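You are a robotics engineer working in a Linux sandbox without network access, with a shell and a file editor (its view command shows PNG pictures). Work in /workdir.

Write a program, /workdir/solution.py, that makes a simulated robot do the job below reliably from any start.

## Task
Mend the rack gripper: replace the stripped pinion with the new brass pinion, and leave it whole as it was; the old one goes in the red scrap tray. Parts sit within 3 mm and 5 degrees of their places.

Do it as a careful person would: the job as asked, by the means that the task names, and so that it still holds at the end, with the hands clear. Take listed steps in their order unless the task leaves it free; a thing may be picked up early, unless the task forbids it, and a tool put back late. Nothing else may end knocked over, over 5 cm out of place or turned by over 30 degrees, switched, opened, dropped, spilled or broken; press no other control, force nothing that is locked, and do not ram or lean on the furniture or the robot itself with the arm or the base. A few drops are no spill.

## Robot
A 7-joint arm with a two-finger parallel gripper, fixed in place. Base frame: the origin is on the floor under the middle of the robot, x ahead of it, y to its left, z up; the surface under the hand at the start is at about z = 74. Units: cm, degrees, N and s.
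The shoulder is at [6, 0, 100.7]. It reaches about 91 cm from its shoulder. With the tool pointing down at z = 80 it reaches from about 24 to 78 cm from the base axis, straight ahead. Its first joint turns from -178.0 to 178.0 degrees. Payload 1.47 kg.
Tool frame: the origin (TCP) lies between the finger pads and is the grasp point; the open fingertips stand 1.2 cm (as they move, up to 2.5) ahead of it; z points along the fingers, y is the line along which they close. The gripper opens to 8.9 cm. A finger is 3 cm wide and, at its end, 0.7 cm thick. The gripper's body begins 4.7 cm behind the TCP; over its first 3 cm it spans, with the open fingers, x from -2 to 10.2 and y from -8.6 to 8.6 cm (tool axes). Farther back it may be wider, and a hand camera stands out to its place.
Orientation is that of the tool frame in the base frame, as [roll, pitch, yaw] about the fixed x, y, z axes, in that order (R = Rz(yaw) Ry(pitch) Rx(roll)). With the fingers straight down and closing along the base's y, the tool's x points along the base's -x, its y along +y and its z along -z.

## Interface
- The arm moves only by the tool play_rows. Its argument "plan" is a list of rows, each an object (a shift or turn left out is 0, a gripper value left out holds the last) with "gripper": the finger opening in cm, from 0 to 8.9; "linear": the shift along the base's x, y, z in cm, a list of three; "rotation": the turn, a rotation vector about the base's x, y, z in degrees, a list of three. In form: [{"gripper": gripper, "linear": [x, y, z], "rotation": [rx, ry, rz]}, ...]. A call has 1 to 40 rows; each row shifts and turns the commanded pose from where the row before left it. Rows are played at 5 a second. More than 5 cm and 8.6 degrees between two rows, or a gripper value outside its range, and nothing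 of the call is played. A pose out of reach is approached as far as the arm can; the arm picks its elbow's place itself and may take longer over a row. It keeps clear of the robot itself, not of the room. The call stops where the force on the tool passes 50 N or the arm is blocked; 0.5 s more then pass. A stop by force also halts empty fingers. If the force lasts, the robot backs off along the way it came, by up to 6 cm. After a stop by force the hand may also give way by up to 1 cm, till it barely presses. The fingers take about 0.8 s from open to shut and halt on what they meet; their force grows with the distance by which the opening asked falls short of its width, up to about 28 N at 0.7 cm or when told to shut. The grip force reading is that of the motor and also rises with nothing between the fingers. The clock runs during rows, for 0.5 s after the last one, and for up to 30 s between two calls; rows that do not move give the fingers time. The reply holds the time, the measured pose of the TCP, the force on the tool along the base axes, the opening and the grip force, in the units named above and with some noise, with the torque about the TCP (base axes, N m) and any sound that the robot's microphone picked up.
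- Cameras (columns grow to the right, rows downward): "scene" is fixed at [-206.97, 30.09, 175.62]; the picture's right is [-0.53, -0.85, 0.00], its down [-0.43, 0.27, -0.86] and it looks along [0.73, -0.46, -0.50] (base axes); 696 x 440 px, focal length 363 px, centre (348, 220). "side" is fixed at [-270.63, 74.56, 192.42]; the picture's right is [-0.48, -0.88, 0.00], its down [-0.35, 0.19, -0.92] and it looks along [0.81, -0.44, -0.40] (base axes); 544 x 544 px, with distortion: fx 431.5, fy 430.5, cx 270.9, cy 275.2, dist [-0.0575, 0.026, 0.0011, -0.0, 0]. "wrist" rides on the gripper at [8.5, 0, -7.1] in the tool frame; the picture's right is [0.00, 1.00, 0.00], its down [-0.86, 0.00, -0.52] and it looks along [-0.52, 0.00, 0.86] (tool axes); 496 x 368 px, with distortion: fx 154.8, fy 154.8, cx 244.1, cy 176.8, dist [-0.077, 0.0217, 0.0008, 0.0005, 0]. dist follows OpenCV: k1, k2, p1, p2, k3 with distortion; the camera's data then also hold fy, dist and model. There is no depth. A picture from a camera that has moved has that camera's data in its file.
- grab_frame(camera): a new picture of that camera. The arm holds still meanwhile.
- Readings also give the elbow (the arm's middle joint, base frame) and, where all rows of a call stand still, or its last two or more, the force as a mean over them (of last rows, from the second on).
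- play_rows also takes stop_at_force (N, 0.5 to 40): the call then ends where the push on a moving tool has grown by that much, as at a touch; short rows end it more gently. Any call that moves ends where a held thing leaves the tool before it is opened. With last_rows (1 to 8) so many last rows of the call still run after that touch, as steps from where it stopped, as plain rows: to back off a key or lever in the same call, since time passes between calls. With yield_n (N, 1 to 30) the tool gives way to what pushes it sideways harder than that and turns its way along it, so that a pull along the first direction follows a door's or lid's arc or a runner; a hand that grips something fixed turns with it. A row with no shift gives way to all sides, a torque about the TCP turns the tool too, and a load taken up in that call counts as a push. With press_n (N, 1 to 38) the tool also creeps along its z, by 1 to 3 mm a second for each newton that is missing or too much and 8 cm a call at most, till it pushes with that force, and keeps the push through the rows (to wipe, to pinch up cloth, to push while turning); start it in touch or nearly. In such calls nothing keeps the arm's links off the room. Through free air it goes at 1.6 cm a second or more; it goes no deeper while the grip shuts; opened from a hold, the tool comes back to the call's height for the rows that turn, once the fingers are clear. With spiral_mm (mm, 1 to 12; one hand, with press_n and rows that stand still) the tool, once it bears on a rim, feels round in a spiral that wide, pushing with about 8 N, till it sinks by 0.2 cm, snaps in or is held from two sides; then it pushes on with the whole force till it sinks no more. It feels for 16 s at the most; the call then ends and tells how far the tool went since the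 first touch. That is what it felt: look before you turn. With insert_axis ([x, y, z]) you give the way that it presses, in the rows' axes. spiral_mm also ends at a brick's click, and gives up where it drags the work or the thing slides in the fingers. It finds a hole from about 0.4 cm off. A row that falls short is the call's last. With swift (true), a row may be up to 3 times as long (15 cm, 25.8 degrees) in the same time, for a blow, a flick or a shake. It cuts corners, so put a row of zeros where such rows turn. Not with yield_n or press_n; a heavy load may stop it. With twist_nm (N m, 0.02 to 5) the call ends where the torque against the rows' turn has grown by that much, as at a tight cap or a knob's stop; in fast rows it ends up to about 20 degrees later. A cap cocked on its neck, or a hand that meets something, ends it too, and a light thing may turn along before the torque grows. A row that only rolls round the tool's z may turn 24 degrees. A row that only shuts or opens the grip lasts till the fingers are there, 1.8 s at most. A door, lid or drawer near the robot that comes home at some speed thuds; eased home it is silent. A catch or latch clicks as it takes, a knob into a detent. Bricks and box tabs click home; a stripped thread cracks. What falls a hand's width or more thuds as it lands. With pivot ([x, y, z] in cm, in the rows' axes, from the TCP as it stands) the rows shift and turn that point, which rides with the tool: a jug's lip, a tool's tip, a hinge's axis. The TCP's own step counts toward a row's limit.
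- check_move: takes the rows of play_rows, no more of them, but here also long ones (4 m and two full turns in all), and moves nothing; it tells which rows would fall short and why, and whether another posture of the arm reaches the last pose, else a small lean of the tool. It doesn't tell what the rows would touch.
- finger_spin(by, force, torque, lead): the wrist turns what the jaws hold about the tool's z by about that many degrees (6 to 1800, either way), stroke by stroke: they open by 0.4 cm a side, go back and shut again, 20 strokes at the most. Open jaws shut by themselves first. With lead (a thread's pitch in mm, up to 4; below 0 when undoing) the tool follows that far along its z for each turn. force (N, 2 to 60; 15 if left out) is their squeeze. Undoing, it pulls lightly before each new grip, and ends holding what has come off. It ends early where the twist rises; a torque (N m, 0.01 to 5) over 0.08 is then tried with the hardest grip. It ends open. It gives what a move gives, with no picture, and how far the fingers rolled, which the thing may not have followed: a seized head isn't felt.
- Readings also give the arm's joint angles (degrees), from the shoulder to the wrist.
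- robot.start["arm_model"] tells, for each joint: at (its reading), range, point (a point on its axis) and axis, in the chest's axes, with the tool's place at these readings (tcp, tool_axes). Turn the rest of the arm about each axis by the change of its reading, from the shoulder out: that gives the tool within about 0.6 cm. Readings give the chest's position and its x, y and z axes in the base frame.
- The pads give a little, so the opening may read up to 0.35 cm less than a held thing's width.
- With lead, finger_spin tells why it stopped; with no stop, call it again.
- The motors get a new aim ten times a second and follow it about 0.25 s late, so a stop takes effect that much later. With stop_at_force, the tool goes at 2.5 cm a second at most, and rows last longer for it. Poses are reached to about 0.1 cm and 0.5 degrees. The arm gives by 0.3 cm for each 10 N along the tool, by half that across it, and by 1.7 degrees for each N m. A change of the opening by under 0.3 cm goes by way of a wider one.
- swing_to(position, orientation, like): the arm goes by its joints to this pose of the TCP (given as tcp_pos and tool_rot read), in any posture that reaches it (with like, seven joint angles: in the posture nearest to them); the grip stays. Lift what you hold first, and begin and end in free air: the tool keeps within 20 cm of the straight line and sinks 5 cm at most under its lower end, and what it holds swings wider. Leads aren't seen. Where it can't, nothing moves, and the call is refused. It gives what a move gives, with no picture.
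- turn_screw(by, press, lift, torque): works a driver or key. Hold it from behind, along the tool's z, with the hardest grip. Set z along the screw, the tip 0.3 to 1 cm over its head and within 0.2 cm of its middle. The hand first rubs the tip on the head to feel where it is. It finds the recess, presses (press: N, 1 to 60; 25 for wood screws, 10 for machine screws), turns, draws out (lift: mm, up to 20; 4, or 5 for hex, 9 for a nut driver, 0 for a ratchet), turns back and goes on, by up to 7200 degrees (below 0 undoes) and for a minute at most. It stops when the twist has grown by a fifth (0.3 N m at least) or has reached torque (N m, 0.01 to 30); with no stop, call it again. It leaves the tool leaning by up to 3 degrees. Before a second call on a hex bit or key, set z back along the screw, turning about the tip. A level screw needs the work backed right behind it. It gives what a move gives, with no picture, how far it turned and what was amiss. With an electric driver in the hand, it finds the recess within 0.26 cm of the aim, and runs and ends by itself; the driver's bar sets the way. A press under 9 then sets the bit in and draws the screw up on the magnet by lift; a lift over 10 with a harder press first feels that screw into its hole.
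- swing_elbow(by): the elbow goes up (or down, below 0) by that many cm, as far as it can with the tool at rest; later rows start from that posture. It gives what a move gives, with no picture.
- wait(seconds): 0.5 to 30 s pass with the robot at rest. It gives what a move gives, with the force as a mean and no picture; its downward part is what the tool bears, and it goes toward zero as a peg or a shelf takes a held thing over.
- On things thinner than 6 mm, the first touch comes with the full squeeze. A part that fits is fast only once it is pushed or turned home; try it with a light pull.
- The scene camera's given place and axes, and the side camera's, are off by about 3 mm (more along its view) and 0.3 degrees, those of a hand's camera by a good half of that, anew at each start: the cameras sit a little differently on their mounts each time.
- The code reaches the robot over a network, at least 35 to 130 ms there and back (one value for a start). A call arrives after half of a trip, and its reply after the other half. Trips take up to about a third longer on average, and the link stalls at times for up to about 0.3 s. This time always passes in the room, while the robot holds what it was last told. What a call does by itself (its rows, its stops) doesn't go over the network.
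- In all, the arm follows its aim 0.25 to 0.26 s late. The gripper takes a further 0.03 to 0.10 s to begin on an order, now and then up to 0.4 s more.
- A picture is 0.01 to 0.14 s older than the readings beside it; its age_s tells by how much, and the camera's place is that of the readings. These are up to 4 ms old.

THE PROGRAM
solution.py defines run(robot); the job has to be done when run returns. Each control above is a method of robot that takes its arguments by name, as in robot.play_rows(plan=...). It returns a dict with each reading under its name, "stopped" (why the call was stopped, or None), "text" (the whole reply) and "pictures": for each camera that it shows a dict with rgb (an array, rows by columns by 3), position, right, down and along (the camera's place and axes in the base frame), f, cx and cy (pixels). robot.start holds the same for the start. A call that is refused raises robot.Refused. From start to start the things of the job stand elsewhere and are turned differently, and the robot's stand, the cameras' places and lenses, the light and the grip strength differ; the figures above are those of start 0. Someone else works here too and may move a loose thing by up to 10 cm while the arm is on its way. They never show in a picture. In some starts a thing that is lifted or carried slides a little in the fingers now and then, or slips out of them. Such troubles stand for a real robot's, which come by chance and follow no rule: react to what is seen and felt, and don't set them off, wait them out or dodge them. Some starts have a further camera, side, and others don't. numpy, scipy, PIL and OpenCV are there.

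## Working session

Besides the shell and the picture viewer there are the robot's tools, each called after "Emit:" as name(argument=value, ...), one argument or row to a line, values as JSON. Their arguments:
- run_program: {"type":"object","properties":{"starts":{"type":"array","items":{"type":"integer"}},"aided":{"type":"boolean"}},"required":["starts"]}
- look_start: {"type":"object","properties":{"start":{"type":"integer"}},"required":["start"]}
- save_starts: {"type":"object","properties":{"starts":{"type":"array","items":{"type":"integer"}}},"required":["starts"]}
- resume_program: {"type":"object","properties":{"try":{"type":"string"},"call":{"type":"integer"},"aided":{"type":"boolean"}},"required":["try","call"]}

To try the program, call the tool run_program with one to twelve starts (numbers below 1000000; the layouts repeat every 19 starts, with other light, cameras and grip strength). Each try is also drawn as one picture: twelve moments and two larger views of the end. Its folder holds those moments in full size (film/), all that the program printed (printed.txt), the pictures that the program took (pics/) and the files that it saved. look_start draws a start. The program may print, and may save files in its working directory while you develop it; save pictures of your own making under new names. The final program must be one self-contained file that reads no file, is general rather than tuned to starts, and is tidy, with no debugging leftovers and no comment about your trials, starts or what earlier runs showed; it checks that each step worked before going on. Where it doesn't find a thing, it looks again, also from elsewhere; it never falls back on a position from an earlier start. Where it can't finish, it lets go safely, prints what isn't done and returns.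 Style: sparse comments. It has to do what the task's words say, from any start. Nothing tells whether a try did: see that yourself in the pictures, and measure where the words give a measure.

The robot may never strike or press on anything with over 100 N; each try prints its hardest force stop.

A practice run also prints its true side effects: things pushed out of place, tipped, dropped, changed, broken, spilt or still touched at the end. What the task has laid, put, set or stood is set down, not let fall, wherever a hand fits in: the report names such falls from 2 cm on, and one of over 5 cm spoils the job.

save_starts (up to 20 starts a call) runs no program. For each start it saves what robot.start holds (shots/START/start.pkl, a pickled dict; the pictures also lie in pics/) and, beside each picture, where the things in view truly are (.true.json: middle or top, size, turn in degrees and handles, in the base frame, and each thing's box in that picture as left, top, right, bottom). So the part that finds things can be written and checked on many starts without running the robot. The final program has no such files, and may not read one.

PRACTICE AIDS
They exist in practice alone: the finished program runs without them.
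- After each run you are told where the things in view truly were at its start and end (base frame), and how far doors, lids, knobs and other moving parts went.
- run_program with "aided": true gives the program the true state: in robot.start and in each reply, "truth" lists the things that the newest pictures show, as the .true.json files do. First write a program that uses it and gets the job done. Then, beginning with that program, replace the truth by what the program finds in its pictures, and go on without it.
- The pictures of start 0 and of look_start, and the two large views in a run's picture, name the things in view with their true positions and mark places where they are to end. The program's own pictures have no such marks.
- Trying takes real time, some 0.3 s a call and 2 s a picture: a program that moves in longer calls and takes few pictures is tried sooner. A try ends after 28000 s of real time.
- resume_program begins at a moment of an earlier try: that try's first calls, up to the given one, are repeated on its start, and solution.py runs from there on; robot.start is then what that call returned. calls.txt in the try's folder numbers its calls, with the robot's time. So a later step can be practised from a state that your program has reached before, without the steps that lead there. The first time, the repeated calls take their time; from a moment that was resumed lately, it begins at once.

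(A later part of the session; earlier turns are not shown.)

```bash
cd /workdir; grep -vE "^ t " $(ls -d runs/* | tail -1)/printed.txt | cut -c1-260
```

```text
grip t 150.6 aim None at [26.72, 49.32, 82.08] [-179.9, -0.1, -135.2] F [-0.3, 0.3, -0.1] T [-0.01, 0.03, 0.01] w 2.61 g 0.0 stop None
grip t 171.2 aim None at [16.75, 39.55, 76.46] [179.9, 0.0, 135.1] F [0.0, -0.4, -0.5] T [-0.04, 0.02, 0.02] w 5.34 g 27.7 stop None
[16.75, 39.55, 76.46]
TRIAL f 0 0 0
   start 176.6 at 0.03 -0.0 83.06 [179.9, 0.0, 135.2] F 0.8 -0.5 -0.3 T [-0.01, 0.01, 0.03]  [] []
   f4 180.0 at 0.0 -0.04 82.09 [179.9, 0.0, 135.1] F -1.1 0.2 0.6 T [0.01, 0.03, 0.0] stopped in row 14: the force on the tool changed b [] []
   f10 182.0 at -0.03 -0.04 81.98 [179.8, -0.1, 135.2] F -0.8 -2.1 8.7 T [-0.14, 0.02, 0.01]  ['heard: snap'] ['heard']
   f20 184.6 at -0.03 -0.04 81.95 [179.7, -0.3, 135.1] F 4.2 -7.9 27.0 T [-0.23, 0.14, -0.05]  [] []
  RES [0.0, 0.0] [([26.7, 49.4, 80.3], -45.0, 0)]
   pull 186.0 at -0.03 -0.04 81.94 [179.7, -0.3, 135.1] F 3.8 -7.2 24.7 T [-0.22, 0.14, -0.05]  ['finger_force: 27.5'] []
   pull 187.2 at -0.03 -0.04 81.94 [179.7, -0.3, 135.1] F 3.9 -6.9 23.5 T [-0.17, 0.15, -0.01]  ['finger_force: 27.8'] []
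   pull 188.4 at -0.03 -0.04 81.94 [179.7, -0.3, 135.1] F 2.8 -5.4 22.7 T [-0.15, 0.11, -0.03]  ['finger_force: 27.8'] []
   pull 189.7 at -0.03 -0.04 81.94 [179.7, -0.3, 135.1] F 2.5 -6.9 22.5 T [-0.16, 0.15, -0.06]  ['finger_force: 27.5'] []
TRIAL f 0.1 0 0
   start 195.5 at 0.07 -0.04 83.08 [-179.7, 0.2, 135.1] F 0.3 0.4 0.0 T [0.01, 0.02, 0.01]  [] []
   f4 198.9 at -0.03 -0.01 81.96 [179.9, -0.1, 135.1] F -4.3 0.4 -1.3 T [0.42, -0.03, -0.07] stopped in row 14: the force on the tool changed b ['heard: snap'] ['heard']
   f10 200.7 at -0.03 -0.01 81.96 [179.9, -0.1, 135.1] F -1.0 -2.5 7.4 T [0.12, -0.01, -0.06]  [] []
   f20 203.4 at -0.03 -0.01 81.95 [179.9, -0.1, 135.1] F 3.5 -8.1 24.8 T [-0.2, 0.09, -0.03]  [] []
  RES [0.0, 0.0] [([26.7, 49.4, 80.3], -45.0, 0)]
   pull 204.7 at -0.03 -0.01 81.95 [179.9, -0.1, 135.1] F 3.8 -8.1 25.2 T [-0.16, 0.13, -0.03]  ['finger_force: 27.5'] []
   pull 205.9 at -0.03 -0.01 81.95 [179.9, -0.1, 135.1] F 3.1 -7.4 23.3 T [-0.13, 0.08, 0.01]  ['finger_force: 28.1'] []
   pull 207.2 at -0.03 -0.01 81.95 [179.9, -0.1, 135.1] F 3.0 -6.3 20.8 T [-0.15, 0.08, -0.02]  ['finger_force: 27.7'] []
   pull 208.4 at -0.03 -0.01 81.95 [179.9, -0.1, 135.1] F 2.5 -6.8 20.3 T [-0.09, 0.07, -0.03]  ['finger_force: 28.2'] []
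TRIAL f 0 0.1 0
   start 214.3 at -0.01 0.06 83.18 [-179.7, 0.2, 135.1] F -0.1 -0.1 0.5 T [-0.05, 0.01, -0.01]  [] []
   f4 217.9 at -0.04 -0.02 81.93 [-179.9, 0.0, 135.1] F 1.8 -3.2 0.3 T [0.25, 0.07, 0.0] stopped in row 15: the force on the tool changed b ['heard: snap'] ['heard']
   f10 219.6 at -0.04 -0.01 81.93 [-179.8, 0.1, 135.1] F 3.0 -6.2 1.1 T [0.47, -0.2, -0.04] stopped in row 5: the force on the tool changed by [] []
   f20 222.6 at -0.04 -0.01 81.93 [-179.8, 0.1, 135.1] F 1.9 -4.0 1.3 T [-0.02, 0.02, -0.01] stopped in row 10: the force on the tool changed b [] []
  RES [0.0, 0.0] [([26.7, 49.4, 80.3], -45.0, 0)]
   pull 223.9 at -0.04 -0.01 81.93 [-179.8, 0.1, 135.1] F -0.0 -3.8 0.2 T [0.07, 0.03, 0.04]  ['finger_force: 27.5'] []
   pull 225.2 at -0.04 -0.01 81.93 [-179.8, 0.2, 135.1] F 1.8 -4.1 0.6 T [-0.03, -0.01, -0.01]  ['finger_force: 28.0'] []
   pull 226.4 at -0.04 -0.01 81.93 [-179.7, 0.2, 135.1] F 0.8 -6.2 -2.6 T [0.5, -0.27, 0.1]  ['finger_force: 27.7'] []
   pull 227.6 at -0.04 -0.01 81.93 [-179.8, 0.2, 135.1] F -0.4 -2.8 -4.9 T [0.06, 0.08, -0.01]  ['finger_force: 27.3'] []
TRIAL f -0.1 0 0
   start 231.7 at -0.11 -0.01 83.2 [-179.7, 0.2, 135.1] F -0.2 -0.9 0.9 T [-0.02, -0.02, 0.0]  [] []
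   f4 234.6 at -0.1 0.03 82.48 [-179.7, 0.2, 135.1] F -0.2 -0.2 0.6 T [0.0, 0.02, 0.01] stopped in row 11: the force on the tool changed b [] []
   f10 236.8 at -0.07 0.03 82.43 [-179.7, 0.2, 135.1] F 1.6 -0.3 0.0 T [-0.03, 0.0, 0.0] stopped in row 8: the force on the tool changed by [] []
   f20 240.7 at -0.03 -0.0 81.93 [-179.7, 0.2, 135.1] F -0.2 0.4 0.6 T [0.02, 0.0, 0.04] stopped in row 15: the force on the tool changed b ['heard: snap'] ['heard']
  RES [0.0, 0.0] [([26.7, 49.4, 80.3], -45.0, 0)]
   pull 242.0 at -0.03 -0.0 81.93 [-179.7, 0.3, 135.1] F 2.4 0.3 1.2 T [0.03, 0.03, 0.07]  ['finger_force: 27.5'] []
   pull 243.3 at -0.03 -0.0 81.93 [-179.7, 0.3, 135.1] F 3.5 -1.2 -1.2 T [0.04, -0.01, 0.03]  ['finger_force: 27.9'] []
   pull 244.5 at -0.03 -0.0 81.93 [-179.7, 0.3, 135.1] F 2.5 0.3 -3.6 T [0.09, 0.0, 0.03]  ['finger_force: 26.9'] []
   pull 245.7 at -0.03 -0.0 81.93 [-179.7, 0.3, 135.1] F 2.9 0.1 -4.4 T [0.07, -0.01, 0.02]  ['finger_force: 27.1'] []
TRIAL f 0 -0.1 0
   start 250.7 at -0.01 -0.13 83.21 [180.0, 0.1, 134.7] F 0.8 -0.4 -0.6 T [0.0, -0.02, 0.0]  [] []
   f4 254.5 at -0.04 -0.01 81.92 [-179.9, -0.1, 134.7] F -2.0 2.1 0.1 T [-0.04, -0.03, 0.06] stopped in row 16: the force on the tool changed b ['heard: snap'] ['heard']
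   f10 256.3 at -0.03 -0.01 81.92 [179.9, -0.3, 134.7] F 3.0 -0.8 8.5 T [-0.1, 0.01, 0.01]  [] []
   f20 259.2 at -0.04 -0.02 81.9 [179.6, -0.5, 134.7] F 0.6 1.8 -0.6 T [-0.01, -0.02, -0.01] stopped in row 10: the force on the tool changed b [] []
  RES [0.0, 0.0] [([26.7, 49.4, 80.3], -45.0, 0)]
   pull 260.6 at -0.04 -0.02 81.9 [179.6, -0.4, 134.7] F -0.1 3.0 -1.7 T [0.21, 0.36, 0.04]  ['finger_force: 27.6'] []
   pull 261.8 at -0.04 -0.02 81.9 [179.6, -0.4, 134.7] F -1.6 2.1 -1.6 T [0.05, 0.03, 0.02]  ['finger_force: 27.3'] []
   pull 263.0 at -0.04 -0.03 81.9 [179.6, -0.3, 134.6] F -1.6 5.2 -5.0 T [0.18, 0.07, 0.0]  ['finger_force: 27.4'] []
   pull 264.2 at -0.04 -0.03 81.9 [179.5, -0.2, 134.6] F -0.4 4.8 -3.8 T [0.21, 0.37, -0.1]  ['finger_force: 27.4'] []
TRIAL f 0 0 2
   start 268.3 at 0.01 0.01 83.25 [-179.7, 0.0, 136.8] F 0.7 0.3 -1.6 T [-0.01, -0.01, 0.02]  [] []
   f4 271.3 at -0.01 0.01 82.45 [-179.7, 0.0, 136.8] F 0.1 0.2 1.1 T [0.01, 0.0, 0.0] stopped in row 12: the force on the tool changed b [] []
   f10 273.4 at -0.02 0.02 82.46 [-179.9, -0.1, 137.0] F 0.9 -1.2 1.0 T [0.0, -0.03, -0.01] stopped in row 7: the force on the tool changed by [] []
   f20 277.0 at -0.04 -0.01 81.86 [179.9, -0.3, 136.1] F 1.5 -5.6 14.9 T [-0.08, 0.07, -0.6]  ['heard: snap'] ['heard']
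  RES [0.0, 0.0] [([26.7, 49.4, 80.3], -44.0, 0)]
   pull 278.3 at -0.04 -0.01 81.86 [179.9, -0.3, 136.1] F 2.8 -4.7 15.4 T [-0.08, 0.04, -0.57]  ['finger_force: 27.8'] []
   pull 279.6 at -0.04 -0.01 81.86 [179.9, -0.3, 136.1] F 1.7 -5.1 13.4 T [-0.03, 0.04, -0.58]  ['finger_force: 27.9'] []
   pull 280.8 at -0.04 -0.01 81.86 [179.9, -0.3, 136.1] F 4.5 -5.3 12.5 T [0.03, 0.07, -0.48]  ['finger_force: 27.3'] []
   pull 282.0 at -0.04 -0.01 81.86 [179.9, -0.4, 136.1] F 2.0 -4.9 11.7 T [0.06, 0.05, -0.54]  ['finger_force: 27.7'] []
TRIAL f 0.2 0 0
   start 287.9 at 0.11 -0.01 83.43 [-179.8, 0.3, 135.8] F 0.2 -0.4 0.2 T [0.0, 0.01, -0.01]  [] []
   f4 291.3 at 0.16 0.03 82.46 [179.8, 0.1, 135.8] F 0.4 -0.2 0.4 T [0.01, -0.01, 0.02] stopped in row 14: the force on the tool changed b [] []
   f10 293.7 at 0.16 0.04 82.47 [179.9, 0.1, 135.9] F 0.0 1.1 1.4 T [0.04, -0.01, 0.04] stopped in row 9: the force on the tool changed by [] []
   f20 296.9 at 0.18 0.05 82.46 [179.8, -0.1, 135.8] F 0.8 -0.6 0.8 T [-0.02, 0.04, 0.01] stopped in row 13: the force on the tool changed b [] []
  RES [0.0, 0.0] [([26.9, 49.2, 80.9], -44.0, 0)]
   pull 298.2 at 0.23 -0.04 82.5 [-179.7, 0.4, 135.8] F 0.4 0.8 0.6 T [-0.03, -0.02, -0.04]  ['finger_force: 27.7'] []
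   pull 299.4 at 0.23 -0.04 82.6 [-179.7, 0.4, 135.8] F -0.1 0.7 -0.3 T [0.02, 0.01, 0.01]  ['finger_force: 27.7'] []
   pull 300.7 at 0.22 -0.05 82.6 [-179.7, 0.4, 135.8] F -0.6 -0.4 0.4 T [0.02, 0.01, 0.0]  ['finger_force: 28.2'] []
   pull 301.9 at 0.23 -0.04 82.69 [-179.7, 0.4, 135.8] F 0.7 -0.1 -0.4 T [0.0, -0.02, 0.0]  ['finger_force: 27.2'] []
TRIAL s 0.2 0 0
   start 303.9 at 0.2 -0.0 82.98 [179.8, -0.1, 135.3] F -1.5 -0.6 -1.2 T [0.02, -0.01, 0.02]  [] []
   t 306.4 at 0.17 0.0 82.46 [179.8, -0.1, 135.3] F -0.4 -0.2 0.9 T [0.01, -0.02, 0.0] stopped in row 9: the force on the tool changed by [] []
   s 312.0 at -0.04 -0.04 81.86 [179.8, -0.4, 134.5] F 0.4 -0.4 0.1 T [0.01, -0.01, 0.01] stopped in row 5: it sank and bears again, or is h ['finger_force: 27.6', 'the tool went since the first touch: [-0.18, 0.08, -0.59]', 'heard: snap'] ['heard']
  RES [0.0, 0.0] [([26.7, 49.4, 80.3], -46.0, 0)]
   pull 313.4 at -0.04 -0.04 81.86 [179.8, -0.4, 134.5] F 0.4 -0.3 0.4 T [0.0, -0.03, -0.02]  ['finger_force: 28.3'] []
   pull 314.6 at -0.04 -0.04 81.86 [179.8, -0.4, 134.5] F -0.4 0.2 -2.4 T [0.02, -0.03, -0.05]  ['finger_force: 27.5'] []
   pull 315.8 at -0.04 -0.04 81.86 [179.8, -0.4, 134.5] F -0.6 0.6 -6.1 T [-0.01, 0.02, 0.0]  ['finger_force: 27.3'] []
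   pull 317.0 at -0.04 -0.04 81.86 [179.8, -0.4, 134.5] F -0.1 0.3 -5.8 T [-0.02, -0.03, -0.03]  ['finger_force: 27.8'] []
TRIAL s 0.15 0.2 0
   start 320.3 at 0.14 0.23 83.24 [179.8, 0.1, 135.0] F 1.0 -0.6 0.2 T [-0.02, -0.04, -0.02]  [] []
   t 322.7 at 0.16 0.27 82.46 [179.8, 0.0, 135.0] F 0.6 -0.4 3.1 T [0.0, -0.02, -0.02]  [] []
   s 341.2 at -0.59 1.29 81.76 [-175.8, -0.7, 135.3] F 0.1 0.4 1.8 T [-0.04, 0.01, -0.1] stopped in row 5: it sank and bears again, or is h ['finger_force: 27.2', 'the tool went since the first touch: [0.23, 1.26, -0.68]'] []
  RES [0.0, 0.0] [([27.2, 50.6, 80.2], -45.0, 5)]
   pull 342.5 at -0.62 1.34 81.84 [-175.9, -0.7, 135.4] F 0.7 -0.1 -0.2 T [-0.01, 0.01, -0.03]  ['finger_force: 27.4'] []
   pull 343.7 at -0.6 1.31 81.94 [-175.9, -0.7, 135.5] F 0.4 0.1 -0.7 T [0.03, 0.03, 0.0]  ['finger_force: 26.9'] []
   pull 345.0 at -0.6 1.31 81.94 [-175.8, -0.7, 135.5] F -0.6 0.7 0.9 T [0.0, 0.0, 0.02]  ['finger_force: 27.5'] []
   pull 346.2 at -0.58 1.32 82.02 [-175.9, -0.7, 135.5] F -0.4 -0.1 0.0 T [0.03, -0.04, -0.02]  ['finger_force: 28.0'] []
TRIAL s 0 0 -3
   start 351.1 at 0.01 -0.03 83.02 [-179.9, 0.1, 131.9] F -0.1 -1.1 -0.5 T [0.03, -0.05, -0.04]  [] []
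   t 353.5 at -0.0 -0.01 82.48 [-179.9, 0.1, 131.9] F 1.1 -0.3 -0.2 T [0.03, -0.01, 0.0] stopped in row 9: the force on the tool changed by [] []
   s 370.7 at -0.22 -0.7 82.2 [176.8, -0.5, 133.1] F -12.2 -2.2 5.0 T [0.22, 0.09, 0.32]  ['finger_force: 27.8', 'the tool went since the first touch: [-0.67, -0.4, -0.27]'] []
  RES [0.0, 0.0] [([26.2, 49.1, 80.7], -47.0, 3)]
   pull 372.1 at -0.21 -0.69 82.21 [177.1, -0.5, 133.1] F -12.0 -4.5 4.6 T [0.15, 0.11, 0.31]  ['finger_force: 27.7'] []
   pull 373.3 at 0.31 -0.71 82.2 [177.3, 0.2, 132.5] F -4.8 -6.2 5.1 T [0.02, -0.03, 0.16]  ['finger_force: 27.5'] []
   pull 374.5 at 0.33 -0.71 82.2 [177.3, 0.2, 132.6] F -5.1 -5.5 5.5 T [0.0, 0.01, 0.17]  ['finger_force: 27.7'] []
   pull 375.7 at 0.33 -0.7 82.21 [177.4, 0.3, 132.5] F -2.8 -7.5 3.6 T [-0.02, 0.05, 0.17]  ['finger_force: 27.9'] []
TRIAL f 0 0 0
   start 381.3 at -0.03 -0.03 83.12 [179.7, 0.0, 134.9] F 0.1 -0.1 0.7 T [0.01, 0.0, -0.01]  [] []
   f4 385.0 at -0.05 -0.02 81.84 [179.6, -0.2, 134.9] F -2.0 0.0 -1.8 T [0.07, 0.06, -0.01] stopped in row 15: the force on the tool changed b ['heard: snap'] ['heard']
   f10 386.6 at -0.05 -0.02 81.83 [179.7, -0.2, 134.9] F 1.8 -2.8 7.8 T [0.01, 0.06, -0.02]  [] []
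   f20 389.0 at -0.05 -0.02 81.83 [179.6, -0.2, 134.9] F 5.2 -8.4 22.7 T [-0.21, 0.11, -0.04]  [] []
  RES [0.0, 0.0] [([26.7, 49.4, 80.3], -45.0, 0)]
   pull 390.3 at -0.05 -0.02 81.83 [179.7, -0.2, 134.9] F 4.9 -8.9 22.6 T [-0.26, 0.13, -0.06]  ['finger_force: 28.1'] []
   pull 391.6 at -0.05 -0.02 81.83 [179.7, -0.2, 134.8] F 6.3 -8.6 21.6 T [-0.25, 0.08, -0.03]  ['finger_force: 27.9'] []
   pull 392.8 at -0.05 -0.02 81.83 [179.7, -0.1, 134.8] F 5.6 -7.7 20.2 T [-0.2, 0.13, -0.02]  ['finger_force: 28.2'] []
   pull 394.0 at -0.05 -0.02 81.82 [179.8, 0.0, 134.8] F 5.7 -6.8 17.8 T [-0.28, 0.16, -0.05]  ['finger_force: 27.5'] []
```

```bash
cd /workdir; cat > aided.py <<'EOF'
import numpy as np, cv2, pickle
from scipy.spatial.transform import Rotation as Rot
Z=np.array([0,0,1.])
def rmat(rpy): return Rot.from_euler('xyz', rpy, degrees=True).as_matrix()
def dirv(a): return np.array([np.cos(np.radians(a)),np.sin(np.radians(a)),0])
def azim(p): return np.degrees(np.arctan2(p[1],p[0]-6))
def at(p,z): return np.array([p[0],p[1],z])
def tool(head, tilt=0.0):
    return Rot.from_euler('ZY',[head,-tilt],degrees=True).as_matrix()@np.diag([-1.,1,-1])
class Arm:
    def __init__(s,robot):
        s.r=robot; s.last=robot.start; s.p=s.pos; s.R=s.rot; s.head=s.unwrap(0,s.p); s.tilt=0; s.n=1; s.k=0; s.T={}
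        s.note(robot.start)
    pos=property(lambda s:np.array(s.last['tcp_pos'],float))
    rot=property(lambda s:rmat(s.last['tool_rot']))
    def note(s,o):
        for t in o.get('truth') or []:
            if 'centre' in t: s.T[t['name']]=t
            elif t['name'] not in s.T: s.T[t['name']]=dict(t,centre=t['top'])
    def unwrap(s,h,p): az=azim(p); return az-(az-h)%360
    def move(s,p,head=None,tilt=0,grip=None,step=4.0,turn=8.0,free=True,tag='',**kw):
        p=np.array(p,float); head=s.head if head is None else s.unwrap(head,p)
        n=max(1,int(np.ceil(max(np.linalg.norm(p-s.p)/step,np.hypot(head-s.head,tilt-s.tilt)/turn))))
        rows=[]; R=s.R
        for k in range(1,n+1):
            Rk=tool(s.head+(head-s.head)*k/n,s.tilt+(tilt-s.tilt)*k/n)
            rows.append({'linear':((p-s.p)/n).tolist(),'rotation':Rot.from_matrix(Rk@R.T).as_rotvec(degrees=True).tolist()}); R=Rk
        if grip is not None: rows[0]['gripper']=grip
        for i in range(0,n,40):
            s.last=s.r.play_rows(plan=rows[i:i+40],**kw)
            if s.last['stopped']: break
        s.p,s.R,s.head,s.tilt=p,R,head,tilt
        if s.last['stopped'] or 'out of reach' in s.last['text']:
            s.p,s.R,s.n=s.pos,s.rot,1
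            h=np.degrees(np.arctan2(s.R[1,1],s.R[0,1]))-90; s.head=s.unwrap(h,s.p)
        elif free:
            s.n+=1; g=max(0.25,1/s.n); s.p=s.p+g*(s.pos-s.p)
            s.R=Rot.from_rotvec(g*Rot.from_matrix(s.rot@s.R.T).as_rotvec()).as_matrix()@s.R
        s.show(tag,p); return s.last
    def show(s,tag,p=None):
        l=s.last
        print(tag,'t',l['time_s'],'aim',None if p is None else np.round(p,2),'at',l['tcp_pos'],l['tool_rot'],'F',l['contact_force'],'w',l['gripper_width'],l['finger_force'],'J',l['joint angles'],(l['stopped'] or '')[:90],l.get('heard',''),'REACH' if 'out of reach' in l['text'] else '')
    def grip(s,w):
        s.last=s.r.play_rows(plan=[{'gripper':w}]); s.show('grip')
    def snap(s,name,part=None):
        o=s.r.grab_frame(camera='wrist'); s.note(o)
        pic=dict(o['pictures']['wrist']); pic.update(tcp=s.pos,rot=s.rot,truth=o.get('truth'),w=s.last['gripper_width'])
        pickle.dump(pic,open(f'{s.k:02d}_{name}.pkl','wb')); s.k+=1
        if part and part in s.T:
            t=s.T[part]; print('  HELD',name,part,np.round(s.rot.T@(t['centre']-s.pos),2),'yaw',round((t['yaw']-s.head+180)%360-180),'tilt',t['tilt'],'w',s.last['gripper_width'])
    def c(s,name): return np.array(s.T[name]['centre'],float)

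BOXES=[(-4.55,4.55,-2.65,2.65,80),(5.4,7.0,-1,1,83.5),(-7.0,-5.4,-1,1,83.5),(-7,7,-1.9,1.9,79.5)]
def hand(w):
    P=[(x,sy*y,z) for x in(-1.5,0,1.5) for sy in(-1,1) for y,z in((w/2+.7,2.5),(w/2+1.1,.4),(w/2+1.6,-2.2),(w/2+3,-3.3),(w/2+4.5,-4.2),(w/2+4.8,-5.5))]
    P+=[(x,y,-4.5) for x in(-2,0,2) for y in np.linspace(-5.5,5.5,9)]+[(x,y,-4.7) for x in np.linspace(2,10.2,8) for y in(-3,-1.5,0,1.5,3)]
    return np.array(P)
def clear(p,h,w,c,yaw,others):
    P=p+hand(w)@tool(h).T; d=P-c; U=d@dirv(yaw); V=d@dirv(yaw+90); best=9
    for a,b,e,f,t in BOXES:
        best=min(best,np.sqrt(np.maximum(0,np.maximum(a-U,U-b))**2+np.maximum(0,np.maximum(e-V,V-f))**2+np.maximum(0,P[:,2]-t)**2).min())
    for t in others:
        d=P-t['centre']; U=np.abs(d@dirv(t['yaw']))-t['size'][0]/2; V=d@dirv(t['yaw']+90)
        if t['name']=='gripper leaflet': best=min(best,np.sqrt(np.maximum(0,U)**2+np.maximum(0,(P[:,2]-74)*0.59-(V+9.65)*0.81)**2).min())
        else: best=min(best,np.sqrt(np.maximum(0,U)**2+np.maximum(0,np.abs(V)-t['size'][1]/2)**2+np.maximum(0,P[:,2]-76.8)**2).min())
    return best
def run(robot):
    a=Arm(robot); az=azim(a.p)
    for d in (0,-30):
        a.move(at(np.array([6,0,0])+42*dirv(az+d),107),az+d-25); a.snap('survey')
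    c=a.c('gear cover'); yaw=a.T['gear cover']['yaw']; u=dirv(yaw); v=dirv(yaw+90)
    a.move(at(c-8*v+14*u,100),yaw+55); a.snap('map')
    a.move(at(c-8*v-12*u,100),yaw+55); a.snap('map')
    a.move(at(c-4*v+2*u,100),yaw-20); a.snap('map')
    for h,t,z,b in((55,0,87,3),(0,-20,88,4),(-55,0,87,2),(0,0,86.5,3)):
        a.move(at(c+b*dirv(yaw+h),z),yaw+h,t); a.snap('house')
    others=lambda *n:[a.T[k] for k in n if k in a.T]
    print({k:(t['centre'],t.get('yaw')) for k,t in a.T.items()})
    B=a.c('brass pinion'); T=a.c('red scrap tray')
    cands=[at(c+i*u+j*v,76.4) for i in range(-14,25,2) for j in range(-16,-7,2)]
    S=max(cands,key=lambda p:min(2,clear(p,yaw,6.6,c,yaw,others('red scrap tray')))+min(9,np.linalg.norm((p-B)[:2]))/3+min(12,np.linalg.norm((p-T)[:2]))/3-0.03*np.linalg.norm(p-c))
    a.move(at(c,85),yaw,grip=6.6); a.snap('cpre'); a.move(at(c,81.9),step=0.5,stop_at_force=6); a.grip(0); a.snap('cgrip','gear cover'); P0=a.pos
    a.move(at(P0,83),step=0.25); a.move(at(P0,86.5),step=1.5); a.snap('clift','gear cover')
    a.move(at(S,86.5),step=2.5); a.snap('ccarry','gear cover'); a.move(at(S,77.8),step=2); a.snap('clow','gear cover')
    a.move(at(S,75.6),step=0.15,stop_at_force=4,free=False); a.grip(6.6); a.snap('cset','gear cover'); a.move(at(S,87)); a.snap('cleft')
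    a.move(at(c+3*u,86.5),yaw,grip=2.7); a.snap('open'); a.move(at(P0,84)); a.move(at(P0,82.15),step=0.4,stop_at_force=6); a.grip(0); a.snap('ogrip','stripped pinion')
    a.move(at(P0,84),step=0.4); a.move(at(P0,88),step=1.5); a.snap('olift','stripped pinion')
    a.move(at(T,88),step=2.5); a.snap('ocarry','stripped pinion'); T=a.c('red scrap tray'); a.move(at(T,88)); a.move(at(T,79.2),step=2); a.snap('olow','stripped pinion')
    a.move(at(T,77.2),step=0.15,stop_at_force=4,free=False); a.grip(3); a.move(at(T,87),grip=3.0); a.snap('oleft')
    for i in range(2):
        B=a.c('brass pinion'); ph=a.T['brass pinion']['yaw']
        hs=[ph+30*k for k in range(12) if 15<(azim(B)-ph-30*k)%360<345]
        sc=[min(2.5,clear(at(B,77.5),h,3,c,yaw,others('red scrap tray','gripper leaflet')))-0.003*abs((azim(B)-h)%360-110) for h in hs]
        H=hs[int(np.argmax(sc))]; print('heading',H,max(sc))
        a.move(at(B+(5 if i==0 else 0)*dirv(H),87),H); a.snap('bview')
    a.move(at(B,80),step=1,stop_at_force=6); a.snap('bnear'); a.move(at(B,77.5),step=0.5,stop_at_force=6); a.grip(0); a.snap('bgrip','brass pinion')
    a.move(at(B,88),step=1.5); a.snap('blift','brass pinion'); a.move(at(P0,88),yaw,step=2.5,turn=6); a.snap('bcarry','brass pinion')
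    a.move(at(P0,84.5),step=1); a.snap('bover','brass pinion')
    a.move(at(P0,81.9),step=0.1,stop_at_force=10,free=False,tag='INS')
    if a.pos[2]>83: a.last=robot.play_rows(plan=[{}]*5,press_n=8,spiral_mm=4); a.p,a.R,a.n=a.pos,a.rot,1; a.show('spiral')
    a.snap('bin','brass pinion'); a.grip(2.7); a.move(at(P0+3*u*0,86.5)); a.move(at(P0+3*u,86.5),grip=6.6); a.snap('bleft')
    for i in range(2):
        S=a.c('gear cover'); H=a.T['gear cover']['yaw']; a.move(at(S+(4 if i==0 else 0)*dirv(H),87),H); a.snap('cview')
    a.move(at(S,80),step=1,stop_at_force=6); a.snap('cnear'); a.move(at(S,76.4),step=0.5,stop_at_force=6); a.grip(0); a.snap('cgrip2','gear cover')
    a.move(at(S,87),step=1.5); a.snap('clift2','gear cover'); a.move(at(P0,87),yaw,step=2.5); a.move(at(P0,83.3),step=1); a.snap('cover2','gear cover')
    a.move(at(P0,81.6),step=0.1,stop_at_force=20,free=False,tag='COV'); a.snap('cin','gear cover'); a.grip(6.6); a.move(at(P0,90)); a.snap('end')
EOF
cp aided.py solution.py
```

```text
(no output)
```

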